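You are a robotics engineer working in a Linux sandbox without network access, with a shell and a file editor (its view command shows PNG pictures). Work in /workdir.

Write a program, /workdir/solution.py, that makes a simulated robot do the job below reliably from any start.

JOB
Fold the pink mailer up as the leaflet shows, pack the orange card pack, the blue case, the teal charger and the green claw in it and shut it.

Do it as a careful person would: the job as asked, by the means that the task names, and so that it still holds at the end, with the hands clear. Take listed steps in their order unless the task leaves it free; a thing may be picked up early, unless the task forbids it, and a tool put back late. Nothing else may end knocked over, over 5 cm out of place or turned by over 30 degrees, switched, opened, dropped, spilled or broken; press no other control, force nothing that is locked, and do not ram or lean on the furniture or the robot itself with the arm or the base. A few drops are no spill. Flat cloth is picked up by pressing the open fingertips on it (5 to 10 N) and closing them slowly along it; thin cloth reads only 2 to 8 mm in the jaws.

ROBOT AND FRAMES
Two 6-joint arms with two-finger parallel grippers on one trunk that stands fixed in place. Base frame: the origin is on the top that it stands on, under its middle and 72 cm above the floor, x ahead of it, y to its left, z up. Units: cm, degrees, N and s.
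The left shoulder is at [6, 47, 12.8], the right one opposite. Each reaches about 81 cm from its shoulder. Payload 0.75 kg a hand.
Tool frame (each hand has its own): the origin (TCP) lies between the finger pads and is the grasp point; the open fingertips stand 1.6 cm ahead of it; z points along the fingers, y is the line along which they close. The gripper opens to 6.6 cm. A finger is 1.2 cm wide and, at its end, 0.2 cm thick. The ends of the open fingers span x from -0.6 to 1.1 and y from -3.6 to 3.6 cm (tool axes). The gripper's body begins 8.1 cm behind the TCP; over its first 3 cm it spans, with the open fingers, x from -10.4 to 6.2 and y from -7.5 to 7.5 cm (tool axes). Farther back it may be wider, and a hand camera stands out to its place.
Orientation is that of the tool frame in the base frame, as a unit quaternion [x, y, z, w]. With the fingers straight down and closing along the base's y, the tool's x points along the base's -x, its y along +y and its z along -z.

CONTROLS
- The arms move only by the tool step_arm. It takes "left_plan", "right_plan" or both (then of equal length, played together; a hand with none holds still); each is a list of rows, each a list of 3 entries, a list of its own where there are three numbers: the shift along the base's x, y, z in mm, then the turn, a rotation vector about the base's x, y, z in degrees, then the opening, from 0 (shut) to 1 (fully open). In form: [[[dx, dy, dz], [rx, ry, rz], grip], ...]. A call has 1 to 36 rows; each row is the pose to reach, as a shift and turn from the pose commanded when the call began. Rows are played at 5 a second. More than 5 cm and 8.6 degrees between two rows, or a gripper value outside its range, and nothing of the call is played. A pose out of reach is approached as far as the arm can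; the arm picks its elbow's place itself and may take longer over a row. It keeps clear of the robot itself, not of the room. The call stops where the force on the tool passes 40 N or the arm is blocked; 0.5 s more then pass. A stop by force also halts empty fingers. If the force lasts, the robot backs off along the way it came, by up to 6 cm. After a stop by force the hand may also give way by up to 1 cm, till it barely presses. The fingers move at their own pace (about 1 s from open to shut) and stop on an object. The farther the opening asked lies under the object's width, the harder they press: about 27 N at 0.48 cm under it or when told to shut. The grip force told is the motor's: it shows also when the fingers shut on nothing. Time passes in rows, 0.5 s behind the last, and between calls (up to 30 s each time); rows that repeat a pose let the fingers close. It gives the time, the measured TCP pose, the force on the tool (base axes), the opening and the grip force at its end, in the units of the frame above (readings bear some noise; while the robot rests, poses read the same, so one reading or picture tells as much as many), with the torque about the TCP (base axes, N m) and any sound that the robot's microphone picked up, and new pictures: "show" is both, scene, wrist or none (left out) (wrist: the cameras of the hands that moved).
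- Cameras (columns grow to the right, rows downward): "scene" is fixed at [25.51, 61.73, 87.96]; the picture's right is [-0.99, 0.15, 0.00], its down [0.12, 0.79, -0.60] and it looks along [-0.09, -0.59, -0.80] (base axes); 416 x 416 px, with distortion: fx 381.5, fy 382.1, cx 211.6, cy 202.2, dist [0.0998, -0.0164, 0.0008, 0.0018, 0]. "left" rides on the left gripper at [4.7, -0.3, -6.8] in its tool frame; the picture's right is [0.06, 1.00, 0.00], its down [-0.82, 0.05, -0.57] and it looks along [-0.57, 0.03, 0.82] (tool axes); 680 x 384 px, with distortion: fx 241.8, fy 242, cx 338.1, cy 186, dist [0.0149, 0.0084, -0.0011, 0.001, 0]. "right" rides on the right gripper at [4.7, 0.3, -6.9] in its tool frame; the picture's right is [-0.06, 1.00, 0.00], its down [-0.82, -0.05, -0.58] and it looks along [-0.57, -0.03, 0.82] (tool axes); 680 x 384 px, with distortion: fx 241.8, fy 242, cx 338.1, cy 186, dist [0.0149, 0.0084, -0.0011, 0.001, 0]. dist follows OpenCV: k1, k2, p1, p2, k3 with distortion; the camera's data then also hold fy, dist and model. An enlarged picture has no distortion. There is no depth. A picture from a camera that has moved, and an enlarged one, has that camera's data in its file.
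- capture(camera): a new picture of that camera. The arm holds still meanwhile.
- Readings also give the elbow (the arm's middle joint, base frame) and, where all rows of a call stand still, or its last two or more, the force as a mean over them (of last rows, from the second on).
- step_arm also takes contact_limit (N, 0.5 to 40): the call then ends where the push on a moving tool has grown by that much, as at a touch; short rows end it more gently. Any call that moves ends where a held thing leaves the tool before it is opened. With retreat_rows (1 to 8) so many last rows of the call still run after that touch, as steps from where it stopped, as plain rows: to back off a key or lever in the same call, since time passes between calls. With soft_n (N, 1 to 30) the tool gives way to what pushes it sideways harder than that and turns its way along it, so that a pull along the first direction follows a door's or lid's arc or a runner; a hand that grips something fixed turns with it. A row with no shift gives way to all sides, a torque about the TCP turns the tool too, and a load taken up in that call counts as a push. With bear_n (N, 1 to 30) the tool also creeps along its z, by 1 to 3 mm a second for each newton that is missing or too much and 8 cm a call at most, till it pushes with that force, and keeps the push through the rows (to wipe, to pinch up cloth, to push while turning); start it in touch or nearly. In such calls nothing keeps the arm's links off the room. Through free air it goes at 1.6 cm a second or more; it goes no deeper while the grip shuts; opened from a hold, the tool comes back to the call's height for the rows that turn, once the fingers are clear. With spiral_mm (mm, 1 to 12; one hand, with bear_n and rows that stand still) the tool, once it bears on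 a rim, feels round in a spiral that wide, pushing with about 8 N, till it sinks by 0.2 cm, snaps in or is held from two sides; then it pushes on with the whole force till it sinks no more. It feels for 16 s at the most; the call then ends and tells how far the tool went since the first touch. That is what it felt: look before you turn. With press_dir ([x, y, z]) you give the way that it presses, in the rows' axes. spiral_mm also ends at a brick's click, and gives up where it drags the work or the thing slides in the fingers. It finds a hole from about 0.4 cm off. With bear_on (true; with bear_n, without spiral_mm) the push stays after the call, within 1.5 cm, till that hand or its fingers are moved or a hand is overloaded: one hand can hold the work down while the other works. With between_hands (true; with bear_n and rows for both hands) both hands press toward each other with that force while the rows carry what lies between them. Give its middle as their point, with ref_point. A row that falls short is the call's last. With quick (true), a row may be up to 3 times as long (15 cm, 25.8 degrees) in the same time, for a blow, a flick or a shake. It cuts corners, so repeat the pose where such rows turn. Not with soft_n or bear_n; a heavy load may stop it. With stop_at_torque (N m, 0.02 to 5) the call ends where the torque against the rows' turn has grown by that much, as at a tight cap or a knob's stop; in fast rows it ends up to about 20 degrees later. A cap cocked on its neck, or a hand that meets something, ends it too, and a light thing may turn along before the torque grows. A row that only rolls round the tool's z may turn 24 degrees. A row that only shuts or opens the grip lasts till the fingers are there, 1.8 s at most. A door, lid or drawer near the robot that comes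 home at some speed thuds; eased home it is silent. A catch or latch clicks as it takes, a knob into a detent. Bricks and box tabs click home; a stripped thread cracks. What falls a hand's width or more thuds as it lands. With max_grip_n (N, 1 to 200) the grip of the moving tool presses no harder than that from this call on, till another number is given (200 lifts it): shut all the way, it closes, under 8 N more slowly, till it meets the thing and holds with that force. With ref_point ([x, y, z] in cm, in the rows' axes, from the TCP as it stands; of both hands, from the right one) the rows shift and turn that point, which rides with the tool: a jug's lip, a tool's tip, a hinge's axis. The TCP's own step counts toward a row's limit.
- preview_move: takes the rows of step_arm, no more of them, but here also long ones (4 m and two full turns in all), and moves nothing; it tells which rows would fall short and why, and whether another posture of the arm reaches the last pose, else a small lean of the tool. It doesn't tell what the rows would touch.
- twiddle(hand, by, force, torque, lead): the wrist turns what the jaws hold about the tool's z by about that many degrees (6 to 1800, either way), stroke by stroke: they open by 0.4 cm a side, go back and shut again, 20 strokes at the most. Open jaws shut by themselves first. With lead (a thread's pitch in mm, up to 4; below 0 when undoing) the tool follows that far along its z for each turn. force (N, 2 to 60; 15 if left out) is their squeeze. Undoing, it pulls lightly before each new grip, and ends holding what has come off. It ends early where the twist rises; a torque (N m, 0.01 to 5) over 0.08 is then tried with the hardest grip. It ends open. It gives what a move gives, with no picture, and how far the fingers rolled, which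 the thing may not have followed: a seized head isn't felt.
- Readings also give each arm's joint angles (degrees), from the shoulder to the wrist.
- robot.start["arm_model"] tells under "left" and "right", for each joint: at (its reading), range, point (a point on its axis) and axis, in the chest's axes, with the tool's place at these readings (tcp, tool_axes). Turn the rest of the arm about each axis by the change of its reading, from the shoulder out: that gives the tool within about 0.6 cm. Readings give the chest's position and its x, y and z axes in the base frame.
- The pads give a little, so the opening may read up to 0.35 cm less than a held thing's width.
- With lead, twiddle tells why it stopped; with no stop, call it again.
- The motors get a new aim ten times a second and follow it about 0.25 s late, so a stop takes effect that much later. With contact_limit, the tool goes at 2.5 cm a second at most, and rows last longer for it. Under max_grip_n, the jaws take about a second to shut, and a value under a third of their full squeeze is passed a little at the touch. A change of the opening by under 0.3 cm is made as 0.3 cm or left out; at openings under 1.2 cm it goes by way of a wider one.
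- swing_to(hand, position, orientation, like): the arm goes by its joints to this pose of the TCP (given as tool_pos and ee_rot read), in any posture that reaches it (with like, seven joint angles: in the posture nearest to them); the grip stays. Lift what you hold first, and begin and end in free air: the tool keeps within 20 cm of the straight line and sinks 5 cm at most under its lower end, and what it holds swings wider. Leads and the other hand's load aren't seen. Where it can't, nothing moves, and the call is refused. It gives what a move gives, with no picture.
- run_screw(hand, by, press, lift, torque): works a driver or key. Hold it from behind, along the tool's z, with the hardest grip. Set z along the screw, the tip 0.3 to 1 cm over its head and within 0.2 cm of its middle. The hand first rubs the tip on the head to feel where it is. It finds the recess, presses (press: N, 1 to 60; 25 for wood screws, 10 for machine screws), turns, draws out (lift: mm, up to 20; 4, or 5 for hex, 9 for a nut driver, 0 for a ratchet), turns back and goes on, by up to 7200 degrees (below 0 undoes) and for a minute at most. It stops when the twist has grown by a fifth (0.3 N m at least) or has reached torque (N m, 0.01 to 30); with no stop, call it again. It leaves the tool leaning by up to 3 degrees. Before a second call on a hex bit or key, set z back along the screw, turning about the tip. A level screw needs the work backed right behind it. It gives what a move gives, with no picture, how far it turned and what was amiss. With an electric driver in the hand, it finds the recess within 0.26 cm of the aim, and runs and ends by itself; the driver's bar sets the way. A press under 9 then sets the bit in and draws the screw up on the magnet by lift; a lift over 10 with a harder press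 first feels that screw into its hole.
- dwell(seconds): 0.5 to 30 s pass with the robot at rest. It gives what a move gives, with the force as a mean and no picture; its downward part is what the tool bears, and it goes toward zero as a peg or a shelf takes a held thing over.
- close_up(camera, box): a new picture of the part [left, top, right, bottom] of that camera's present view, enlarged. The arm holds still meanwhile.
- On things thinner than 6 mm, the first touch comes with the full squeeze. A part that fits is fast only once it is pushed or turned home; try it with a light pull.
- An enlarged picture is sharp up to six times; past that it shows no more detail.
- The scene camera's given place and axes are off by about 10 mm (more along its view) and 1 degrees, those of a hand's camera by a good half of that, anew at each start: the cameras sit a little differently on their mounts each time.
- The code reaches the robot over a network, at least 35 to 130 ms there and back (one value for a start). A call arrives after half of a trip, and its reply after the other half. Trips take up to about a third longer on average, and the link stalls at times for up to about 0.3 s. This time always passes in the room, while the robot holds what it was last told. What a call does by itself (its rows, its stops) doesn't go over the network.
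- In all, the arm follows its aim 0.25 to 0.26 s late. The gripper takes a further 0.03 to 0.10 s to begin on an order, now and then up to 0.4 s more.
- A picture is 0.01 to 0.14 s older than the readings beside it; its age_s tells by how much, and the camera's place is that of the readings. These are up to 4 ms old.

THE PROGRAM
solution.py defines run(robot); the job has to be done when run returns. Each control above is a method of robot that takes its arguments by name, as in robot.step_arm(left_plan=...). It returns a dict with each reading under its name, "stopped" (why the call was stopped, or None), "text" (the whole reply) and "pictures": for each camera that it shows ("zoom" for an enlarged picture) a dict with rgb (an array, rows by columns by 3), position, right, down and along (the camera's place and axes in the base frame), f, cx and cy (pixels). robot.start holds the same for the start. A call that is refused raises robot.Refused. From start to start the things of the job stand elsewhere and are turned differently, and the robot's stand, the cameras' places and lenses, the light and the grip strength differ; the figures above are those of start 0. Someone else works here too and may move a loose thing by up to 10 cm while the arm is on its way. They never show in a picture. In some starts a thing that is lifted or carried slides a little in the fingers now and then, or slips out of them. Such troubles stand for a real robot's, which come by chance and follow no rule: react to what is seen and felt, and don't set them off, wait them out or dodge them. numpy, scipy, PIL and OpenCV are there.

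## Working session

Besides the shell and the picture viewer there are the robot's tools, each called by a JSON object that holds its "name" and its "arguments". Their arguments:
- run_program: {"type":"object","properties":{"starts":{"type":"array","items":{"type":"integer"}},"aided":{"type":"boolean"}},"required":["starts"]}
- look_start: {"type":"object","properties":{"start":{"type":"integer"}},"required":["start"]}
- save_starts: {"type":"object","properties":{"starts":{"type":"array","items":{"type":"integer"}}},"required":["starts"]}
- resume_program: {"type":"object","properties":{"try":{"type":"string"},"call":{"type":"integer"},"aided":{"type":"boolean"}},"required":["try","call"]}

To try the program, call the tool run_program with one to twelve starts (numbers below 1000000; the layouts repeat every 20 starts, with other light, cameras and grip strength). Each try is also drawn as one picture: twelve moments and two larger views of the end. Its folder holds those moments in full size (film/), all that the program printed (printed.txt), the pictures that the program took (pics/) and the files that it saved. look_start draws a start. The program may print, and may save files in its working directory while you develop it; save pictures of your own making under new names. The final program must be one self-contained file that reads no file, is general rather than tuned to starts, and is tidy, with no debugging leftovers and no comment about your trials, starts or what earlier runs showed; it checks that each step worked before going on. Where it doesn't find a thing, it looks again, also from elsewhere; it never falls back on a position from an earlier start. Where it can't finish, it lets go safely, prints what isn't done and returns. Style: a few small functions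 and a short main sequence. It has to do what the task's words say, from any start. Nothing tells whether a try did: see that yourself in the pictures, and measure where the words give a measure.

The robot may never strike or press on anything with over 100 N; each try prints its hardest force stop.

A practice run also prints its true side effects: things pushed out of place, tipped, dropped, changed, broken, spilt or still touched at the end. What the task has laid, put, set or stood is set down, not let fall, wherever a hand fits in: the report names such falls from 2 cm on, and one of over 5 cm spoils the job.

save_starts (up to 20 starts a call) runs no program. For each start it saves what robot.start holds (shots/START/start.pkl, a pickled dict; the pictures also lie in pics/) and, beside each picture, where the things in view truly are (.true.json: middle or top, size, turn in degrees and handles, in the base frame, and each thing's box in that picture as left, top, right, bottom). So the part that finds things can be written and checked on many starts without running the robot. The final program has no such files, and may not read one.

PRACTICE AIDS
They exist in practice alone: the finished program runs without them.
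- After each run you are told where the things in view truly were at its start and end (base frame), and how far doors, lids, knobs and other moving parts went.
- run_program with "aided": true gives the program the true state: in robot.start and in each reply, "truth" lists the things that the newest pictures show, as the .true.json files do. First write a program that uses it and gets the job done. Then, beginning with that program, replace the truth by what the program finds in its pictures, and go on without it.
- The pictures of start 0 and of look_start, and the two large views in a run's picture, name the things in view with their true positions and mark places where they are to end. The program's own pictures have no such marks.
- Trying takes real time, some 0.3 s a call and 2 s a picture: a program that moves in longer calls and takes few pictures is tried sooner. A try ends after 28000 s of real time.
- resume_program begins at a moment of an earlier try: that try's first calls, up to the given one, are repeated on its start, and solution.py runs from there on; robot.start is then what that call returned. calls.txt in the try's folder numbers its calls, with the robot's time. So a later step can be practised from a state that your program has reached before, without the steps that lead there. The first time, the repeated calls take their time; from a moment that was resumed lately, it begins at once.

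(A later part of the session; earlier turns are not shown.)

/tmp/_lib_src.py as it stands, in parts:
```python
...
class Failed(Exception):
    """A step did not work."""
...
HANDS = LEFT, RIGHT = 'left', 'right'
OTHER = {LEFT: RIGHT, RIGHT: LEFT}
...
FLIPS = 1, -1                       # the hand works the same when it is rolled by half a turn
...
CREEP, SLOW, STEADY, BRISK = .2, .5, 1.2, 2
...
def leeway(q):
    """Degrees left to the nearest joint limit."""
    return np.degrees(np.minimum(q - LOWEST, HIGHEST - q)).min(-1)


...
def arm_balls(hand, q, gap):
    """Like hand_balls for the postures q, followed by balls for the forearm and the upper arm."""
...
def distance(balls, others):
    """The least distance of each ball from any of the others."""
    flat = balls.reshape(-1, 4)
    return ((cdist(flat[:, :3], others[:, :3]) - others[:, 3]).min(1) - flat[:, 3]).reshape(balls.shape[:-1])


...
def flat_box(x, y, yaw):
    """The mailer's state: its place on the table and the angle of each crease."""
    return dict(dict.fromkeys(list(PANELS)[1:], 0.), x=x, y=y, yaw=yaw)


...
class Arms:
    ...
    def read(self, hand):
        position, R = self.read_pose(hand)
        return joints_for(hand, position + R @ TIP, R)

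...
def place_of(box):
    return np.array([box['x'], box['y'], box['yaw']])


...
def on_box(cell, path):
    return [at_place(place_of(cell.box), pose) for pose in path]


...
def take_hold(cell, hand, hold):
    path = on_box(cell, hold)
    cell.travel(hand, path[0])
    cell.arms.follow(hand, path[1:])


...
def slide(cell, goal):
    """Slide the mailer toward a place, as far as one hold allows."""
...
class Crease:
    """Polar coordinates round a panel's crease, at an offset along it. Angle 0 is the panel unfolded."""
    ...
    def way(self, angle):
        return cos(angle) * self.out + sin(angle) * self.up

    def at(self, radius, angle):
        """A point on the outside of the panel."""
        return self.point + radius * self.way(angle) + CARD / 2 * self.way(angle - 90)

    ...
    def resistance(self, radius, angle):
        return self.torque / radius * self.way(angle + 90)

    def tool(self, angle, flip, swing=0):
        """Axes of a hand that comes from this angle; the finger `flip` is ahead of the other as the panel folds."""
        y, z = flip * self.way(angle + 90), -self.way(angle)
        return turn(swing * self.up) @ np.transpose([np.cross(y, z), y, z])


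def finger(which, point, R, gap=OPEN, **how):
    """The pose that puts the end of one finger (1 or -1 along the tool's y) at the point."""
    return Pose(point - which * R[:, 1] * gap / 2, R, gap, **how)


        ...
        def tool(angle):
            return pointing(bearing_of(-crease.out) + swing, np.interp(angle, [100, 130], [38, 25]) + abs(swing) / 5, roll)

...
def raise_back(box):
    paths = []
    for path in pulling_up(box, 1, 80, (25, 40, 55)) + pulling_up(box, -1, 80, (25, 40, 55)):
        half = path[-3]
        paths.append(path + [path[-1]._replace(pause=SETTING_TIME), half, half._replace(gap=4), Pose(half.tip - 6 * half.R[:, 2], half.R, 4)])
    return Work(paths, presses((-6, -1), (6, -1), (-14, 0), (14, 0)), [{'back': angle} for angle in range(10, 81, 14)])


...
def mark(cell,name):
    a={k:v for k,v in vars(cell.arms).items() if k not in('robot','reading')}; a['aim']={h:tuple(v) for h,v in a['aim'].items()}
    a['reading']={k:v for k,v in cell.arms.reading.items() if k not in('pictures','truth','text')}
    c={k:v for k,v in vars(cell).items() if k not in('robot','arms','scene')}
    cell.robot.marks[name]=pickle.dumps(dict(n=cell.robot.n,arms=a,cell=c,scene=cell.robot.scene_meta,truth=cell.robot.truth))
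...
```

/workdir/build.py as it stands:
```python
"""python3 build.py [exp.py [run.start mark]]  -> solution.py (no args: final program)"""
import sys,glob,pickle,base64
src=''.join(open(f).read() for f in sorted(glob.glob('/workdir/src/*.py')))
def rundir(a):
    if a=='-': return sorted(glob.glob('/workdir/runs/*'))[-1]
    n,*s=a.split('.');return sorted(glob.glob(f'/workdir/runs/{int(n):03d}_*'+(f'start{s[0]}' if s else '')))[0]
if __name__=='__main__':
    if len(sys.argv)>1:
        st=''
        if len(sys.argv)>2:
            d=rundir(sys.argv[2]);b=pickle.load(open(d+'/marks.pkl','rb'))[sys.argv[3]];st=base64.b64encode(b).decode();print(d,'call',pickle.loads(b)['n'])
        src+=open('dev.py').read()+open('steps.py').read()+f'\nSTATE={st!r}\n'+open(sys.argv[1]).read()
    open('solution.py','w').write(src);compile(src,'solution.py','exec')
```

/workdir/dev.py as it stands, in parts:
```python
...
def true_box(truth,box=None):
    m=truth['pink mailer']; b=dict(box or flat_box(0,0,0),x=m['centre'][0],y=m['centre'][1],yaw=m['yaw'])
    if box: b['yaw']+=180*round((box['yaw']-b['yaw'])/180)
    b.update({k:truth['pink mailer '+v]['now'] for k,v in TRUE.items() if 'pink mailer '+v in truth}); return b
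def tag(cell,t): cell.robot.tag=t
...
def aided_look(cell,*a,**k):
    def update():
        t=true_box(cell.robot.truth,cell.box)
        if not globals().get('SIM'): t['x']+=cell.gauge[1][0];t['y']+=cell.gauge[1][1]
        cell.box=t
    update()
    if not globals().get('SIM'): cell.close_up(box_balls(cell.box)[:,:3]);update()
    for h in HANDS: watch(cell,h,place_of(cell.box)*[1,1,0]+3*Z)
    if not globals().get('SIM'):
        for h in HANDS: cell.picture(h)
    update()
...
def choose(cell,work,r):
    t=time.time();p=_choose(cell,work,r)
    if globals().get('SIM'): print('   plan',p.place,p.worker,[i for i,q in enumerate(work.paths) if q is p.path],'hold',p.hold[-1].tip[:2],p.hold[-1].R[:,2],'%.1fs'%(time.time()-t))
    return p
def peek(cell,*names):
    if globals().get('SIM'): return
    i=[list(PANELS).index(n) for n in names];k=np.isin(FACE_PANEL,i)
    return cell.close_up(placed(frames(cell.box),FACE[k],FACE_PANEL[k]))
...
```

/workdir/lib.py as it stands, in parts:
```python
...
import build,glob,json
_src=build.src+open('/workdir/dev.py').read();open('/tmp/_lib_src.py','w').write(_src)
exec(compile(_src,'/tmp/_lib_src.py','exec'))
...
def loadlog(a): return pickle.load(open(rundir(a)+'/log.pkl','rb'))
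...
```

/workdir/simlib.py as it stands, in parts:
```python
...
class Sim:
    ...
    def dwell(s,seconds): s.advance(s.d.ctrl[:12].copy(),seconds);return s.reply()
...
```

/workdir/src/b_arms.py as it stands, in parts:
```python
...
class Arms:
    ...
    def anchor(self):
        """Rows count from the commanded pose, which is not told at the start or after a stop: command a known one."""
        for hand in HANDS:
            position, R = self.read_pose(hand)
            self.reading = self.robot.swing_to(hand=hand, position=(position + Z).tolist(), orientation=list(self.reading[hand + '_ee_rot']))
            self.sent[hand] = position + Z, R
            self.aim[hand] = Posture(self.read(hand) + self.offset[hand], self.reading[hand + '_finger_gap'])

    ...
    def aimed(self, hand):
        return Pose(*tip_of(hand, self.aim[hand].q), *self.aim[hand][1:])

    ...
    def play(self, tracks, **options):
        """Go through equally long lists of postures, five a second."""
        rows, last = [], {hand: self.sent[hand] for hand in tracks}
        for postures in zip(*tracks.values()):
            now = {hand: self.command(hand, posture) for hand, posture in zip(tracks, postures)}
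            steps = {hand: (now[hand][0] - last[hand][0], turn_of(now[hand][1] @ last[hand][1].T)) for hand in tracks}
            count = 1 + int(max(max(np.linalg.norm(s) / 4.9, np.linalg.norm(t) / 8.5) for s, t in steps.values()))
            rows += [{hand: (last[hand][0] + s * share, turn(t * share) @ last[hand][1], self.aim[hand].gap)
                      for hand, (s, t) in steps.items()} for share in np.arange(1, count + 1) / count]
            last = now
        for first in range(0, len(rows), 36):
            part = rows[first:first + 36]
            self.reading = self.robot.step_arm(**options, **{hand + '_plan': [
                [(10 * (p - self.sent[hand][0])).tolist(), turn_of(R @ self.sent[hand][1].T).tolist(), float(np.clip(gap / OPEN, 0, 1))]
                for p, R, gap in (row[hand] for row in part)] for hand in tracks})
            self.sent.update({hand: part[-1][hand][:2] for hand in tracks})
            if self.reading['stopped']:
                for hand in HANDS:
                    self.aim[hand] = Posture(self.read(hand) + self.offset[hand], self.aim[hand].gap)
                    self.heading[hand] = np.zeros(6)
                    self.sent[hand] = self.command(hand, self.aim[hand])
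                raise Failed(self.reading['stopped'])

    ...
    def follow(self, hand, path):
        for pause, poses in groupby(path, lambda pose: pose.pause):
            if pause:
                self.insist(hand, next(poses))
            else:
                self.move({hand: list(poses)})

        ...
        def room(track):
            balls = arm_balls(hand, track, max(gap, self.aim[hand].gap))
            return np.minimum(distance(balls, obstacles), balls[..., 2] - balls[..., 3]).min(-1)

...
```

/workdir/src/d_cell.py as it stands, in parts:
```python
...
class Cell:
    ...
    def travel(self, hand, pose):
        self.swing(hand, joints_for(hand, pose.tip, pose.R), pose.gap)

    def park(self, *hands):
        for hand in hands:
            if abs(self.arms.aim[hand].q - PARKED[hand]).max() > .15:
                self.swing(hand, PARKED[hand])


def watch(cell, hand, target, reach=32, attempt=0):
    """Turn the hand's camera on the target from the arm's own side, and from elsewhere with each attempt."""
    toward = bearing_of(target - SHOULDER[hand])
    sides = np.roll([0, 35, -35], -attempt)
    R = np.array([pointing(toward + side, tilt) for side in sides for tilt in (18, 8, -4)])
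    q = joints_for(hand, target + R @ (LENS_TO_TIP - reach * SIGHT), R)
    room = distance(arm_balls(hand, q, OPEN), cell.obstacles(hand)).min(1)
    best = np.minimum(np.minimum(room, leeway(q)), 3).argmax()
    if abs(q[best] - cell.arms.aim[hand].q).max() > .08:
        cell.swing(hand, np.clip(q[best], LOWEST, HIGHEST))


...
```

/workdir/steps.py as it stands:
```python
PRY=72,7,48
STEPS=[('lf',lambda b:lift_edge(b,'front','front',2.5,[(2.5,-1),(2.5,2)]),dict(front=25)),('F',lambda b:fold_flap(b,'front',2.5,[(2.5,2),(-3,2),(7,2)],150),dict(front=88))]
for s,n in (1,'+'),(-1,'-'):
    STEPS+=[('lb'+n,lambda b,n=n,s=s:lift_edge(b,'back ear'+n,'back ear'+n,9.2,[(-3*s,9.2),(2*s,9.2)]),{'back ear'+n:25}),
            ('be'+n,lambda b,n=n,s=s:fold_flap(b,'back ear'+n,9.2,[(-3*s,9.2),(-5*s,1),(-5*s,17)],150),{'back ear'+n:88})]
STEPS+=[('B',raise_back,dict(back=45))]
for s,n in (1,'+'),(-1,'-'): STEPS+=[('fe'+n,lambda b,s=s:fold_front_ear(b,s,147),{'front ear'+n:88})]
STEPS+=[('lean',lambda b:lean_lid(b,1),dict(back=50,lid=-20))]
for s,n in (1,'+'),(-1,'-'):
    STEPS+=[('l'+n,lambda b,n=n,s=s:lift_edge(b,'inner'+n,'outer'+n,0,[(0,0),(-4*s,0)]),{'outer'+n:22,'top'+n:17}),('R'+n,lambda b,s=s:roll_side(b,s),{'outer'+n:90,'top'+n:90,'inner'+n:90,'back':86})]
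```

```bash
cd /workdir && python3 sh.py 22.5 lrta 63 76 | cut -c1-200; python3 sh.py 22.5 lrta 229 236 | cut -c1-200;python3 sh.py 22.19 lrta 179 186 | cut -c1-200; python3 sh.py 22.19 lrta 209 250 | cut -c1-200; python3 - <<'E'
exec(open('/workdir/lib.py').read())
for a in '22.5','22.19','22.10':
  for e in loadlog(a):
    if 'out of reach' in e.get('text',''):
        b=[arm_balls(h,e['aim'][h][0]-e['offset'][h],0) for h in HANDS];d=distance(*b)
        print(a,e['n'],e['text'].split('\n')[0][:200] if 'reach' in e['text'].split('\n')[0] else [l for l in e['text'].split('\n') if 'reach' in l],d.min(),d.argmin(),distance(*b[::-1]).argmin())
  print({h:np.degrees(e['offset'][h]) for h in HANDS})
E
```

```text
63   |l 66.0 16.7 23.5 e 0.0 0.5 0.1 F 1 -2 0 g6.6|r -18.7 -25.1 23.5 e -0.2 -0.1 0.1 F -0 -2 -7 g6.6  M17.8 -19.4 64
64   |l 66.8 16.7 23.7 e 0.0 0.5 0.1 F 1 -1 -0 g6.6|r 0.3 -0.2 3.2 e -0.0 0.0 -0.1 F 1 -1 3 g0.0  M17.8 -19.4 64
65   |l 66.7 16.7 23.7 e 0.0 0.5 0.1 F 0 -0 0 g6.6|r 0.2 -0.2 0.3 e -0.1 0.0 -0.1 F 3 1 23 g0.0  M17.8 -19.4 64
66   |l 70.2 19.7 23.7 e 0.0 0.5 0.1 F -0 0 -0 g6.6|r -0.7 -0.6 0.3 e -0.5 -0.1 -0.0 F 12 3 8 g0.0  M17.7 -23.6 63
67   |l 70.2 19.8 23.7 e 0.0 0.5 0.1 F 1 -0 1 g6.6|r -0.1 -0.5 3.4 e 0.2 -0.2 0.0 F 0 -0 -7 g0.0  M17.8 -23.6 63
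69   |l 15.3 7.6 13.3 e 2.1 -1.7 1.4 F 18 16 -6 g6.6|r 0.0 -0.5 3.5 e 0.3 -0.2 0.2 F 2 0 -7 g0.0  M17.8 -23.6 63
70   |l 15.2 7.6 13.3 e 2.1 -1.7 1.3 F 7 5 -1 g6.6|r -11.7 -0.2 22.2 e 0.1 0.0 0.1 F 2 -2 -5 g6.6  M17.8 -23.6 63
73   |l 71.6 17.1 24.5 e 2.1 -2.1 1.1 F 4 -9 7 g6.6|r -11.7 -0.1 22.5 e 0.0 0.1 0.3 F 3 -1 -1 g6.6  M17.8 -23.6 63
74   |l 71.6 17.3 24.5 e 2.2 -1.9 1.0 F 4 -8 5 g6.6|r -14.2 -23.4 23.6 e 0.1 0.0 0.1 F -3 6 -7 g6.6  M17.8 -23.6 63
75   |l 71.6 17.4 24.5 e 2.2 -1.9 1.0 F 3 -6 4 g6.6|r 0.4 -0.1 3.3 e 0.0 0.1 -0.0 F 2 -1 5 g0.0  M17.8 -23.6 63
76   |l 71.6 17.4 24.5 e 2.2 -1.9 1.0 F 2 -5 2 g6.6|r 0.2 -0.1 0.3 e -0.2 0.1 -0.0 F 6 -1 26 g0.0  M17.8 -23.6 63
230   |l 43.8 57.9 24.7 e 3.4 -0.1 1.3 F 10 -4 5 g6.6|r -9.4 -7.3 22.5 e -0.2 0.1 0.3 F 3 1 -2 g6.6 be-90 M18.9 -22.4 24
231   |l 43.7 58.0 24.6 e 3.4 0.0 1.2 F 9 -4 6 g6.6|r 2.4 -27.4 23.6 e 0.2 0.4 0.2 F -6 3 -7 g6.6 be-90 M18.9 -22.4 24
232   |l 8.7 20.0 4.9 e 3.3 -0.1 1.5 F 3 13 0 g0.0|r 2.3 -27.6 23.7 e 0.2 0.3 0.3 F -4 2 -5 g6.6 be-90 M18.9 -22.4 24
233   |l 8.8 20.7 0.2 e 3.3 0.7 -0.1 F -0 -4 9 g0.0|r 2.4 -27.6 23.7 e 0.2 0.2 0.3 F -3 2 -3 g6.6 be-90 M18.9 -22.4 24
234   |l 8.8 20.7 0.2 e 3.3 0.7 -0.1 F 0 -5 9 g0.0|r -13.8 -0.0 3.4 e -0.2 -0.1 -0.0 F 1 1 6 g0.0 be-90 M18.9 -22.4 24
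235   |l 8.8 20.7 0.2 e 3.3 0.7 -0.1 F 0 -4 9 g0.0|r -13.7 -0.0 0.3 e -0.1 -0.1 -0.1 F -1 0 20 g0.0 be-90 M18.9 -22.4 24
236   |l 16.3 12.4 -0.0 e 2.7 2.6 -0.4 F -16 19 0 g0.0|r -13.5 4.9 0.3 e -0.1 0.2 -0.1 F -2 -13 14 g0.0 be-88 M12.7 -16.3 -14
180   |l 74.0 8.9 23.5 e 0.2 -0.2 0.0 F 2 -10 7 g6.6|r -12.0 0.7 22.5 e 0.0 -0.0 0.4 F 2 -0 -2 g6.6 be+90 M15.5 -25.5 70
181   |l 74.1 9.1 23.4 e 0.3 -0.0 -0.1 F 3 -9 5 g6.6|r -14.3 -23.3 23.6 e 0.2 -0.3 0.1 F -2 7 -5 g6.6  M15.5 -25.5 70
182   |l 21.1 -0.3 3.4 e -0.0 -0.0 0.0 F 14 7 0 g0.0|r -14.3 -23.4 23.6 e 0.2 -0.4 0.2 F -1 6 -3 g6.6 be+90 M15.5 -25.5 70
183   |l 21.0 -0.1 0.2 e -0.0 0.2 -0.2 F -13 -7 17 g0.0|r -14.3 -23.5 23.7 e 0.2 -0.5 0.2 F -2 6 -2 g6.6 be+90 M15.5 -25.5 70
184   |l 21.0 -0.1 0.2 e -0.0 0.2 -0.2 F -9 -5 16 g0.0|r -5.0 19.5 3.6 e -0.1 -0.2 0.2 F 1 -1 4 g0.0 be+90 M15.5 -25.5 70
185   |l 21.0 -0.1 0.2 e -0.0 0.2 -0.2 F -8 -4 16 g0.0|r -5.2 19.5 0.2 e -0.2 -0.2 -0.2 F 1 -1 11 g0.0 be+90 M15.5 -25.5 70
186   |l 21.0 -0.9 0.1 e -0.0 0.3 -0.3 F 3 24 10 g0.0|r -3.7 19.6 0.2 e 0.6 -0.0 -0.2 F -10 -9 12 g0.0 be+89 M15.7 -23.6 32
209   |l 59.8 44.3 21.6 e 7.5 -5.6 -1.8 F 9 -8 6 g6.6|r -9.8 -7.2 22.2 e -0.0 -0.1 0.1 F 1 4 1 g6.6 be+87 be-26 M15.5 -23.3 33
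210   |l 59.8 44.4 21.6 e 7.5 -5.5 -1.9 F 8 -7 4 g6.6|r 1.2 -28.9 23.5 e 0.2 0.0 0.1 F -5 6 -6 g6.6  M15.5 -23.3 33
211   |l 59.7 44.5 21.6 e 7.5 -5.4 -1.9 F 7 -5 3 g6.6|r 0.4 -0.6 3.5 e 0.1 -0.4 0.1 F 1 -1 4 g0.0 be+87 be-26 M15.5 -23.3 33
212   |l 59.7 44.5 21.5 e 7.5 -5.4 -1.9 F 6 -5 2 g6.6|r 0.2 -0.3 0.3 e 0.0 -0.1 -0.1 F 5 -0 22 g0.0 be+87 be-26 M15.5 -23.3 33
213   |l 58.7 49.0 21.6 e 7.5 -5.4 -1.9 F 5 -4 2 g6.6|r 0.2 -1.8 0.4 e 0.1 0.1 -0.0 F -0 9 19 g0.0 be+86 be-25 M18.8 -26.5 33
214   |l 58.8 49.1 21.6 e 7.4 -5.4 -1.9 F 6 -4 1 g6.6|r 0.5 -1.8 3.4 e 0.2 -0.0 0.0 F 0 2 -8 g0.0 be+86 be-25 M18.8 -26.7 33
216   |l 14.9 11.3 9.6 e 7.3 -5.9 -0.8 F -2 -6 6 g6.6|r 0.6 -1.8 3.6 e 0.3 -0.1 0.2 F 2 0 -7 g0.0 be+86 M18.8 -26.7 33
217   |l 14.5 11.2 9.4 e 7.0 -6.0 -1.0 F -1 -1 3 g6.6|r -10.8 -5.3 22.2 e 0.0 -0.2 0.0 F 6 -1 4 g6.6 be+86 M18.8 -26.7 33
220   |l 14.6 11.3 9.3 e 7.0 -5.9 -1.1 F -0 2 3 g6.6|r 0.4 -24.3 23.6 e 0.3 0.0 0.1 F -6 4 -4 g6.6 be+86 M18.8 -26.7 33
221   |l 11.7 11.1 2.1 e 7.0 -5.7 -1.5 F -3 -20 -3 g0.0|r 0.7 -24.6 23.6 e 0.3 -0.2 0.1 F -5 4 -4 g6.6 be+45 M18.9 -26.5 32
222   |l 10.0 11.0 0.4 e 7.3 -5.6 -0.2 F -2 -3 23 g0.0|r 0.9 -24.9 23.6 e 0.4 -0.2 0.2 F -5 3 -3 g6.6 be+47 M19.7 -25.6 29
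223   |l 10.0 11.1 0.4 e 7.3 -5.6 -0.2 F -1 -1 22 g0.0|r -22.1 7.1 1.1 e 0.2 0.1 0.1 F -0 2 5 g0.0 be+48 be-25 M19.7 -25.6 29
224 be- r  |l 10.0 11.1 0.4 e 7.3 -5.5 -0.2 F -2 1 22 g0.0|r -15.6 7.5 3.9 e 0.1 0.0 0.2 F -1 -1 -8 g0.0 be+48 be-25 M19.7 -25.6 29
225 be- r  |l 10.0 11.1 0.4 e 7.3 -5.5 -0.2 F -1 -0 20 g0.0|r -11.3 7.7 5.1 e 0.1 -0.2 0.0 F -3 11 -3 g0.0 be+48 be-25 M19.7 -25.6 29
226 be- r  |l 10.0 11.1 0.4 e 7.3 -5.5 -0.2 F -2 0 20 g0.0|r -9.2 7.8 4.2 e 0.1 -0.2 0.0 F 1 10 -3 g0.0 be+48 be-25 M19.7 -25.6 29
227 be- r  |l 10.0 11.1 0.4 e 7.3 -5.5 -0.2 F -2 -1 22 g0.0|r -7.8 7.9 2.8 e 0.2 -0.1 0.0 F -2 1 6 g0.0 be+48 be-25 M19.7 -25.6 29
228 be- r  |l 10.0 11.1 0.4 e 7.3 -5.5 -0.2 F -1 -1 22 g0.0|r -7.8 7.9 2.8 e 0.2 -0.2 -0.0 F 0 -1 4 g0.0 be+48 be-25 M19.7 -25.6 29
229 be- r  |l 10.0 11.1 0.4 e 7.3 -5.5 -0.2 F -1 0 21 g0.0|r -7.8 7.9 2.8 e 0.2 -0.2 -0.0 F -0 -1 3 g0.0 be+48 be-25 M19.7 -25.6 29
230 be- r  |l 10.0 11.1 0.4 e 7.3 -5.5 -0.2 F -0 -1 22 g0.0|r -7.8 7.9 2.8 e 0.2 -0.2 -0.0 F 0 -1 3 g0.0 be+48 be-25 M19.7 -25.6 29
231 be- r  |l 10.0 11.1 0.4 e 7.3 -5.5 -0.2 F -2 -0 21 g0.0|r -7.8 7.8 2.7 e 0.2 -0.2 -0.0 F 1 -1 2 g0.0 be+48 be-25 M19.7 -25.6 29
232 be- r  |l 10.0 11.1 0.4 e 7.3 -5.5 -0.2 F -2 -0 22 g0.0|r -7.8 7.8 2.7 e 0.2 -0.2 -0.0 F 0 -1 3 g0.0 be+48 be-25 M19.7 -25.6 29
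233 be- r  |l 10.0 11.1 0.4 e 7.3 -5.5 -0.2 F -1 0 21 g0.0|r -7.8 7.8 2.7 e 0.2 -0.3 -0.1 F -1 -0 3 g0.0 be+48 be-25 M19.7 -25.6 29
234 be- r  |l 10.0 11.1 0.4 e 7.3 -5.5 -0.2 F -1 -0 21 g0.0|r -7.8 7.8 2.7 e 0.2 -0.3 -0.1 F 1 -1 3 g0.0 be+48 be-25 M19.7 -25.6 29
235 be- r  |l 10.0 11.1 0.4 e 7.3 -5.5 -0.2 F -2 0 22 g0.0|r -7.8 7.8 2.7 e 0.2 -0.3 -0.1 F -1 -1 2 g0.0 be+48 be-25 M19.7 -25.6 29
236 be- r  |l 10.0 11.1 0.4 e 7.3 -5.5 -0.2 F -2 -0 22 g0.0|r -9.7 7.9 4.7 e 0.2 -0.0 0.2 F 1 1 -9 g0.0 be+48 be-25 M19.7 -25.6 29
237 be- r  |l 10.0 11.1 0.4 e 7.3 -5.5 -0.2 F -1 -0 22 g0.0|r -17.4 7.3 7.5 e 0.0 -0.1 0.1 F 1 1 -8 g0.0 be+48 be-25 M19.7 -25.6 29
238   |l 10.1 11.2 2.1 e 7.4 -5.4 -1.5 F -1 0 -8 g0.0|r -17.5 7.3 7.5 e 0.0 -0.1 0.1 F 1 3 -8 g0.0 be+59 be-25 M19.7 -25.6 29
240   |l 13.4 11.6 9.3 e 7.6 -5.4 -1.5 F 5 27 -6 g6.6|r -17.5 7.4 7.6 e -0.0 0.0 0.2 F 0 2 -6 g0.0 be+62 be-25 M19.7 -25.6 29
241   |l 13.4 11.6 9.4 e 7.5 -5.4 -1.4 F 4 22 -5 g6.6|r -10.4 -5.8 22.4 e 0.1 -0.0 0.2 F 2 3 -5 g6.6 be+62 M19.7 -25.6 29
244   |l 53.9 52.4 21.5 e 7.8 -5.0 -1.9 F 11 -8 5 g6.6|r -10.4 -5.9 22.5 e 0.2 -0.0 0.4 F 3 2 -2 g6.6 be+62 be-25 M19.7 -25.6 29
245   |l 53.8 52.5 21.4 e 7.7 -5.0 -2.0 F 9 -6 5 g6.6|r 0.8 -24.7 23.6 e 0.3 0.0 0.1 F -7 4 -4 g6.6 be+62 M19.7 -25.6 29
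246   |l 12.8 14.2 2.0 e 7.6 -5.7 -1.3 F 5 16 -0 g0.0|r 0.9 -24.9 23.6 e 0.4 -0.1 0.2 F -5 3 -3 g6.6 be+62 M19.7 -25.6 29
247   |l 12.9 14.2 -0.1 e 7.7 -5.6 -0.5 F -3 -7 27 g0.0|r 0.9 -24.9 23.6 e 0.4 -0.1 0.2 F -4 3 -2 g6.6 be+62 M19.7 -25.6 29
248   |l 12.9 14.2 -0.1 e 7.7 -5.6 -0.5 F -1 -3 25 g0.0|r -13.7 -0.4 3.5 e 0.0 -0.2 0.1 F 1 1 4 g0.0 be+62 be-25 M19.7 -25.6 29
249   |l 12.9 14.2 -0.1 e 7.7 -5.6 -0.5 F -1 -1 25 g0.0|r -13.6 -0.3 0.3 e 0.1 -0.1 -0.1 F -1 -1 18 g0.0 be+62 be-25 M19.7 -25.6 29
250  stopped in row 6 (left hand): the force on the tool passed its limit a |l 12.9 13.9 -0.0 e -7.7 2.2 -0.3 F 0 -1 -1 g0.0|r -12.8 1.0 0.3 e -5.9 -7.8 -0.1 F 6 8 8 g0.0 be+60 be-25 M19.5 -25.2 27
22.5 69 ['left hand out of reach, approached as far as the arm can: row 18 (row 18: the arm would meet the other arm; short by 3.1 cm and 3.0 degrees)'] -1.2781618602322191 15 18
22.5 80 ['left hand out of reach, approached as far as the arm can: row 18 (row 18: the arm would meet the other arm; short by 0.4 cm and 0.0 degrees)'] -1.1996428350669075 15 18
{'left': array([-0.74,  0.56, -0.72,  2.8 ,  0.19, -0.37]), 'right': array([ 0.2 , -0.07, -0.02,  0.64, -1.4 ,  3.56])}
22.19 189 ['left hand out of reach, approached as far as the arm can: row 10 (row 10: the arm would meet the other arm; short by 1.8 cm and 5.0 degrees)'] -4.339159239845053 7 17
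{'left': array([ 0.76,  0.41,  0.16, -1.04, -0.12,  1.67]), 'right': array([ 0.96,  0.02, -0.08, -2.24, -1.13,  1.39])}
{'left': array([-1.13,  0.25,  0.12,  2.87, -0.27,  0.03]), 'right': array([-1.02, -0.01, -0.21,  2.09,  1.79, -1.  ])}
```

```bash
cd /workdir
cat > e8.py <<'E'
look=aided_look
def main(cell):
    cell.robot.op='lf';work=STEPS[0][1](cell.box)
    for r in .4,.8,2:
        plan=choose(cell,work,r)
        if (plan.place==place_of(cell.box)).all(): break
        slide(cell,plan.place)
    w=plan.worker;cell.park(w);take_hold(cell,OTHER[w],plan.hold[:-1]+[plan.hold[-1]._replace(force=-16*Z)]);cell.travel(w,on_box(cell,plan.path)[0])
    flip=FLIPS[[i for i,q in enumerate(work.paths) if q is plan.path][0]//3]
    c=Crease(flat_box(0,0,0),'front',2.5);out=c.out
    def ang():
        peek(cell,'front');t=true_box(cell.robot.truth,cell.box);t['x']+=cell.gauge[1][0];t['y']+=cell.gauge[1][1];cell.box=t;return t['front']
    for elev,push,step in (72,7,4),(50,7,1.2),(72,13,1.2),(50,7,4),(50,13,1.2),(72,13,4),(50,13,4),(85,13,4):
        R=c.tool(elev,flip);corner=.18*abs(R[2,1])*Z;edge=c.edge+corner;a0=ang();tag(cell,f'{elev} {push} {step}')
        P=[finger(-flip,edge+1.6*out+3*Z,R),finger(-flip,edge+.7*out+.6*Z,R)]+[finger(-flip,edge+a*out,R,force=f,step=CREEP) for a,f in((.5,-5*Z),(0,-4*Z-5*out),(-.1,-4*Z-push*out),(-.15,-2*Z-push*out))]
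        cell.arms.follow(w,on_box(cell,P))
        cell.arms.follow(w,on_box(cell,[finger(-flip,c.at(6.15,28)+corner,R,force=c.resistance(6,28)-push*c.way(28),step=step)]))
        a1=ang();cell.arms.follow(w,on_box(cell,[finger(-flip,c.at(6.15,28)+corner,R),finger(-flip,c.at(8,24),R)]));a2=ang();tag(cell,'')
        print(elev,push,step,a0,a1,a2,place_of(cell.box))
        if a2>.6:
            R=c.tool(72,flip);p=finger(-flip,c.at(5,0)+.3*Z,R,step=SLOW)
            cell.arms.follow(w,on_box(cell,[finger(-flip,c.at(7,40),R),p,p._replace(force=-8*Z)]));cell.robot.dwell(seconds=10)
            cell.arms.follow(w,on_box(cell,[finger(-flip,c.at(7,40),R)]))
E
python3 - <<'E'
import re
p='/workdir/src/d_cell.py';s=open(p).read()
s=s.replace('''    best = np.minimum(np.minimum(room, leeway(q)), 3).argmax()
    if abs(q[best] - cell.arms.aim[hand].q).max() > .08:''','''    best = np.minimum(np.minimum(room, leeway(q)), 4).argmax()
    if room[best] < 2.5:
        cell.park(hand)
    elif abs(q[best] - cell.arms.aim[hand].q).max() > .08:''')
open(p,'w').write(s)
p='/workdir/dev.py';s=open(p).read()
s=s.replace("for h in HANDS: watch(cell,h","for h in sorted(HANDS,key=lambda h:cell.arms.aimed(h).tip[2]): watch(cell,h")
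open(p,'w').write(s)
p='/workdir/src/b_arms.py';s=open(p).read()
s=s.replace("""            if self.reading['stopped']:
""","""            if self.reading['stopped'] or 'out of reach' in self.reading['text']:
""").replace("raise Failed(self.reading['stopped'])","raise Failed(self.reading['stopped'] or 'a pose is out of reach')")
open(p,'w').write(s)
E
python3 build.py e8.py 22.10 cal
```

```text
/workdir/runs/022_start10 call 63
```

{"name": "resume_program", "arguments": {"try": "022_start10", "call": 63, "aided": true}}

```text
start 10: the program ran to its end; ended at 205 s after 52 calls; force stops 1, the hardest at 40 N; side effects: odds mailer is still touched; odds mailer front is still touched; picture: runs/023_start10/film.png
truly, at the start (base frame, cm): pink mailer middle [20.0, -2.3, 0.2], turned 107.0 degrees; orange card pack middle [7.5, 32.5, 1.6], turned 94.0 degrees; pink mailer inside top [19.6, -2.4, 0.3], turned 107.0 degrees; blue case middle [16.1, 32.9, 1.6], turned 84.0 degrees; teal charger middle [30.9, 32.7, 1.7], turned 170.0 degrees; green claw middle [23.5, 32.0, 2.4], turned 98.0 degrees; small work board middle [19.0, 32.5, 0.3], turned 90.0 degrees; pink mailer left inner wall middle [26.0, -22.3, 0.2], turned to 0.0 degrees (shut 90.0, open 0.0); pink mailer left wall top middle [25.0, -19.0, 0.2], turned to 0.0 degrees (shut 90.0, open 0.0); pink mailer right inner wall middle [13.9, 17.7, 0.2], turned to 0.0 degrees (shut 90.0, open 0.0); pink mailer left outer wall middle [24.0, -15.7, 0.2], turned to 0.0 degrees (shut 90.0, open 0.0); pink mailer right front ear middle [25.3, 13.4, 0.2], turned to -0.0 degrees (shut 90.0, open 0.0); pink mailer left front ear middle [33.1, -12.4, 0.2], turned to -0.0 degrees (shut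 90.0, open 0.0); pink mailer right wall top middle [14.9, 14.4, 0.2], turned to 0.0 degrees (shut 90.0, open 0.0); pink mailer left back ear middle [14.6, -18.0, 0.2], turned to 0.0 degrees (shut 90.0, open 0.0); pink mailer right outer wall middle [15.9, 11.1, 0.2], turned to 0.0 degrees (shut 90.0, open 0.0)
truly, at the end (base frame, cm): pink mailer middle [23.7, -1.9, 0.2], turned 108.0 degrees; orange card pack middle [7.5, 32.5, 1.6], turned 94.0 degrees; pink mailer inside top [23.3, -2.0, 0.4], turned 108.0 degrees; blue case middle [16.1, 32.9, 1.6], turned 84.0 degrees; teal charger middle [30.9, 32.7, 1.7], turned 170.0 degrees; green claw middle [23.5, 32.0, 2.4], turned 98.0 degrees; pink mailer front wall middle [32.9, 1.1, 1.0], turned to 12.4 degrees (shut 90.0, open 0.0); pink mailer back wall middle [14.3, -5.0, 0.2], turned to 0.6 degrees (shut 90.0, open 0.0); pink mailer right front ear middle [28.6, 13.9, 1.0], turned to 0.1 degrees (shut 90.0, open 0.0); pink mailer right outer wall middle [19.3, 11.4, 0.2], turned to 0.0 degrees (shut 90.0, open 0.0); pink mailer right back ear middle [10.3, 7.9, 0.2], turned to 0.2 degrees (shut 90.0, open 0.0); pink mailer right wall top middle [18.2, 14.7, 0.2], turned to -0.0 degrees (shut 90.0, open 0.0); pink mailer left front ear middle [37.0, -11.7, 1.0], turned to 0.0 degrees (shut 90.0, open 0.0); pink mailer left outer wall middle [28.0, -15.2, 0.2], turned to 0.1 degrees (shut 90.0, open 0.0); pink mailer lid middle [5.2, -8.0, 0.2], turned to 0.0 degrees (shut 90.0, open 0.0); pink mailer left back ear middle [18.7, -17.7, 0.2], turned to 0.2 degrees (shut 90.0, open 0.0)
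truly, parts that move: pink mailer left inner wall turns from 90 (shut) to 0 (open) degrees: 0 at the start, 0 to 0 on the way, -0 at the end; pink mailer left wall top turns from 90 (shut) to 0 (open) degrees: 0 at the start, 0 to 0 on the way, -0 at the end; pink mailer right inner wall turns from 90 (shut) to 0 (open) degrees: 0 at the start, 0 to 0 on the way, -0 at the end; pink mailer left outer wall turns from 90 (shut) to 0 (open) degrees: 0 at the start, 0 to 0.7 on the way, 0.1 at the end; pink mailer right front ear turns from 90 (shut) to 0 (open) degrees: -0 at the start, -0 to 0.1 on the way, 0.1 at the end; pink mailer left front ear turns from 90 (shut) to 0 (open) degrees: -0 at the start, -0 to -0 on the way, 0 at the end; pink mailer right wall top turns from 90 (shut) to 0 (open) degrees: 0 at the start, 0 to 0 on the way, -0 at the end; pink mailer left back ear turns from 90 (shut) to 0 (open) degrees: 0 at the start, 0 to 0.2 on the way, 0.2 at the end
72 7 4 0.1 0.1 0.1 [ 23.99  -1.81 107.  ]
50 7 1.2 0.1 0.0 0.0 [ 23.99  -1.81 107.  ]
72 13 1.2 0.0 0.0 0.0 [ 23.69  -1.71 108.  ]
50 7 4 0.0 2.1 2.1 [ 23.69  -1.71 108.  ]
50 13 1.2 2.3 36.2 12.9 [ 23.79  -1.71 108.  ]
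play:340 < move:356 < follow:372 < main:1224 < run:1150 Failed('stopped in row 2 (right hand): the force on the tool passed its limit at 40 N (the readings are from after the stop); the commanded pose is now the measured one')
```

```bash
cd /workdir; python3 sh.py - lt2 | cut -c1-200
```

```text
78 72 7 4  |l 2.88 -9.61 0.96 e 0.14 -0.09 -0.11 F -16 -16 11 g6.6  M24.4 -2.0 107
79 72 7 4  |l 2.34 -7.27 4.05 e -0.35 1.80 0.07 F 0 1 -6 g6.6  M24.2 -2.0 107
81 72 7 4  |l 2.71 -10.87 4.40 e -0.04 -0.13 0.12 F 16 8 -1 g6.6  M24.2 -2.0 107
84 50 7 1.2  |l 2.90 -10.26 2.13 e 0.16 -0.13 -0.11 F -14 -18 9 g6.5  M24.2 -2.0 107
85 50 7 1.2  |l 2.67 -7.84 5.20 e -0.08 1.64 0.06 F 0 -1 -6 g6.6  M24.2 -2.0 107
87 50 7 1.2  |l 2.79 -11.39 5.52 e 0.04 -0.04 0.13 F 18 13 -1 g6.6  M24.2 -2.0 107
90 72 13 1.2  |l 2.75 -9.56 0.97 e 0.27 -0.03 -0.10 F -10 -19 7 g6.6  M24.2 -1.9 108
91 72 13 1.2  |l 2.27 -6.20 3.71 e -0.14 2.97 -0.27 F -0 1 -7 g6.6  M23.9 -1.9 108
93 72 13 1.2  |l 2.81 -10.83 4.36 e 0.06 -0.08 0.08 F 16 7 -2 g6.6  M23.9 -1.9 108
96 50 7 4  |l 2.92 -10.28 2.12 e 0.18 -0.14 -0.12 F -14 -19 10 g6.5  M23.9 -1.9 108
97 50 7 4  |l 2.57 -8.40 5.23 e -0.18 1.09 0.09 F -1 0 -6 g6.6 fr2 M23.9 -1.9 108
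99 50 7 4  |l 2.63 -11.47 5.46 e -0.11 -0.12 0.07 F 18 11 -0 g6.6 fr2 M23.9 -1.9 108
105 50 13 1.2  |l 2.82 -8.85 2.17 e 0.07 1.29 -0.06 F 8 -3 3 g6.6 fr13 M23.9 -1.9 108
106 50 13 1.2  |l 2.89 -7.84 4.50 e 0.14 1.64 -0.64 F -12 -12 -8 g6.6 fr36 M23.9 -1.9 108
108 50 13 1.2  |l 2.77 -11.44 5.53 e -0.01 -0.17 0.14 F 18 11 -1 g6.6 fr13 M24.0 -1.9 108
114 72 13 4  |l 2.85 -9.33 1.00 e 0.10 0.20 -0.07 F -10 -18 6 g6.6 fr6 M24.0 -1.9 108
115 72 13 4 stopped in row 2 (right hand): the force on the tool passed its limit  |l 2.73 -9.38 2.26 e 0.08 -0.22 -1.72 F -2 -1 4 g6.6 fr13 M23.7 -1.9 108 tilt1
```

```bash
cd /workdir && for r in 22.10 22.5 22.19; do python3 sh.py $r t | grep ' lb' | awk '{printf "%s ", $0; if (NR%6==0) print ""}' | sed 's/M[-0-9. ]*lb[+-] [lr]//g' | cut -c1-200; done
cat > e8.py <<'E'
look=aided_look
def main(cell):
    if not hasattr(cell,'w'):
        cell.robot.op='lf';work=STEPS[0][1](cell.box)
        for r in .4,.8,2:
            plan=choose(cell,work,r)
            if (plan.place==place_of(cell.box)).all(): break
            slide(cell,plan.place)
        w=plan.worker;cell.park(w);take_hold(cell,OTHER[w],plan.hold);cell.travel(w,on_box(cell,plan.path)[0])
        cell.w=w,FLIPS[[i for i,q in enumerate(work.paths) if q is plan.path][0]//3];mark(cell,'held')
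    w,flip=cell.w
    c=Crease(flat_box(0,0,0),'front',2.5);out=c.out
    def ang():
        peek(cell,'front');t=true_box(cell.robot.truth,cell.box);t['x']+=cell.gauge[1][0];t['y']+=cell.gauge[1][1];cell.box=t;return t['front']
    for elev,push,top in TRIALS:
        R=c.tool(elev,flip);corner=.18*abs(R[2,1])*Z;edge=c.edge+corner;tag(cell,f'{elev} {push} {top}')
        P=[finger(-flip,edge+1.6*out+3*Z,R),finger(-flip,edge+.7*out+.6*Z,R)]+[finger(-flip,edge+a*out,R,force=f,step=CREEP) for a,f in((.5,-5*Z),(0,-4*Z-3*out),(-.1,-4*Z-push*out),(-.15,-2*Z-push*out))]
        cell.arms.follow(w,on_box(cell,P))
        cell.arms.follow(w,on_box(cell,[finger(-flip,c.at(6.15,top)+corner,R,force=c.resistance(6,top)-push*c.way(top),step=9)]))
        a1=ang();cell.arms.follow(w,on_box(cell,[finger(-flip,c.at(6.15,top)+corner,R),finger(-flip,c.at(8,top-4),R)]));a2=ang();tag(cell,'')
        print(elev,push,top,a1,a2,place_of(cell.box),np.degrees(cell.arms.aim[w].q).round())
        if a2>.9: break
TRIALS=[(60,3,42),(50,3,42),(40,3,42)]
E
python3 build.py e8.py 22.10 cal
```

```text
130 lb+ l       be+4    be+4    be+18    be+60    be+27 M29.0 -4.6 90 
181 lb- r   be+89    be+89 be-4    be+89 be-4    be+89 be-15    be+89 be-56    be+89 be-25 M33.7 -1.9 92 
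141 lb+ l                        M17.8 -22.1 62 
194 lb- r       be-3    be-3    be-16    be-58    be-26 M18.9 -22.4 25 
144 lb+ l       be+31    be+16    be+17    be+58    be+25 M15.4 -25.3 71 
197 lb- r   be+81    be+82 be-40    be+82 be-17    be+82 be-19    be+82 be-58 M15.6 -23.3 32 tilt1 202 lb- r   be+82 be-26 M15.6 -23.3 32 
/workdir/runs/022_start10 call 63
```

{"name": "resume_program", "arguments": {"try": "022_start10", "call": 63, "aided": true}}

```text
start 10: the program ran to its end; ended at 157 s after 28 calls; force stops 0; side effects: odds mailer is still touched; picture: runs/024_start10/film.png
truly, at the start (base frame, cm): pink mailer middle [20.0, -2.3, 0.2], turned 107.0 degrees; orange card pack middle [7.5, 32.5, 1.6], turned 94.0 degrees; pink mailer inside top [19.6, -2.4, 0.3], turned 107.0 degrees; blue case middle [16.1, 32.9, 1.6], turned 84.0 degrees; teal charger middle [30.9, 32.7, 1.7], turned 170.0 degrees; green claw middle [23.5, 32.0, 2.4], turned 98.0 degrees; small work board middle [19.0, 32.5, 0.3], turned 90.0 degrees; pink mailer left inner wall middle [26.0, -22.3, 0.2], turned to 0.0 degrees (shut 90.0, open 0.0); pink mailer left wall top middle [25.0, -19.0, 0.2], turned to 0.0 degrees (shut 90.0, open 0.0); pink mailer right inner wall middle [13.9, 17.7, 0.2], turned to 0.0 degrees (shut 90.0, open 0.0); pink mailer left outer wall middle [24.0, -15.7, 0.2], turned to 0.0 degrees (shut 90.0, open 0.0); pink mailer right front ear middle [25.3, 13.4, 0.2], turned to -0.0 degrees (shut 90.0, open 0.0); pink mailer left front ear middle [33.1, -12.4, 0.2], turned to -0.0 degrees (shut 90.0, open 0.0); pink mailer right wall top middle [14.9, 14.4, 0.2], turned to 0.0 degrees (shut 90.0, open 0.0); pink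 mailer left back ear middle [14.6, -18.0, 0.2], turned to 0.0 degrees (shut 90.0, open 0.0); pink mailer right outer wall middle [15.9, 11.1, 0.2], turned to 0.0 degrees (shut 90.0, open 0.0)
truly, at the end (base frame, cm): pink mailer middle [24.1, -2.0, 0.2], turned 107.0 degrees; orange card pack middle [7.5, 32.5, 1.6], turned 94.0 degrees; pink mailer inside top [23.7, -2.1, 0.3], turned 107.0 degrees; blue case middle [16.1, 32.9, 1.6], turned 84.0 degrees; teal charger middle [30.9, 32.7, 1.7], turned 170.0 degrees; green claw middle [23.5, 32.0, 2.4], turned 98.0 degrees; pink mailer back wall middle [14.7, -4.9, 0.2], turned to 0.0 degrees (shut 90.0, open 0.0); pink mailer front wall middle [33.4, 0.9, 0.2], turned to 0.1 degrees (shut 90.0, open 0.0); pink mailer right outer wall middle [20.0, 11.4, 0.2], turned to 0.0 degrees (shut 90.0, open 0.0); pink mailer right back ear middle [10.9, 8.1, 0.2], turned to 0.0 degrees (shut 90.0, open 0.0); pink mailer right front ear middle [29.4, 13.8, 0.2], turned to 0.0 degrees (shut 90.0, open 0.0); pink mailer right wall top middle [18.9, 14.7, 0.2], turned to -0.0 degrees (shut 90.0, open 0.0); pink mailer left outer wall middle [28.2, -15.3, 0.2], turned to 0.1 degrees (shut 90.0, open 0.0); pink mailer lid middle [5.5, -7.7, 0.2], turned to 0.0 degrees (shut 90.0, open 0.0); pink mailer left back ear middle [18.8, -17.7, 0.2], turned to 0.0 degrees (shut 90.0, open 0.0); pink mailer left front ear middle [37.3, -12.0, 0.2], turned to 0.0 degrees (shut 90.0, open 0.0)
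truly, parts that move: pink mailer left inner wall turns from 90 (shut) to 0 (open) degrees: 0 at the start, 0 to 0 on the way, 0 at the end; pink mailer left wall top turns from 90 (shut) to 0 (open) degrees: 0 at the start, 0 to 0 on the way, 0 at the end; pink mailer right inner wall turns from 90 (shut) to 0 (open) degrees: 0 at the start, 0 to 0 on the way, -0 at the end; pink mailer left outer wall turns from 90 (shut) to 0 (open) degrees: 0 at the start, 0 to 0.1 on the way, 0.1 at the end; pink mailer right front ear turns from 90 (shut) to 0 (open) degrees: -0 at the start, -0 to -0 on the way, 0 at the end; pink mailer left front ear turns from 90 (shut) to 0 (open) degrees: -0 at the start, -0 to -0 on the way, 0 at the end; pink mailer right wall top turns from 90 (shut) to 0 (open) degrees: 0 at the start, 0 to 0 on the way, -0 at the end; pink mailer left back ear turns from 90 (shut) to 0 (open) degrees: 0 at the start, 0 to 0 on the way, 0 at the end
60 3 42 0.1 0.1 [ 23.99  -1.81 107.  ] [-47.  45.  53. -27.  95.  26.]
50 3 42 0.0 0.0 [ 23.99  -1.81 107.  ] [-44.  51.  46. -35. 102.  27.]
40 3 42 0.1 0.1 [ 23.89  -1.81 107.  ] [-42.  57.  39. -44. 110.  26.]
```

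```bash
cd /workdir; python3 sh.py - lt2 | cut -c1-200
```

```text
77 60 3 42  |l 2.89 -10.47 1.57 e 0.15 -0.67 -0.17 F -7 -10 8 g6.6  M24.3 -2.0 107
78 60 3 42  |l 2.33 -7.40 6.09 e -0.39 1.02 0.20 F 1 1 -6 g6.6  M24.2 -2.0 107
80 60 3 42  |l 2.70 -10.17 6.74 e -0.04 -0.13 0.13 F 18 10 -2 g6.6  M24.2 -2.0 107
82 50 3 42  |l 2.85 -10.84 2.07 e 0.10 -0.71 -0.17 F -9 -14 9 g6.6  M24.2 -2.0 107
83 50 3 42  |l 2.75 -7.54 6.32 e 0.01 1.12 -0.07 F 0 -1 -5 g6.6  M24.2 -2.0 107
85 50 3 42  |l 2.76 -10.30 7.19 e 0.01 0.08 0.11 F 18 12 -2 g6.6  M24.2 -2.0 107
87 40 3 42  |l 2.95 -10.59 2.55 e 0.20 -0.05 -0.12 F -6 -8 0 g6.6  M24.2 -2.0 107
88 40 3 42  |l 2.68 -8.32 7.02 e -0.03 0.84 0.20 F -20 -11 -3 g6.6  M24.1 -2.0 107
90 40 3 42  |l 2.87 -10.80 7.60 e 0.13 -0.01 0.12 F 18 12 -1 g6.6  M24.1 -2.0 107
```

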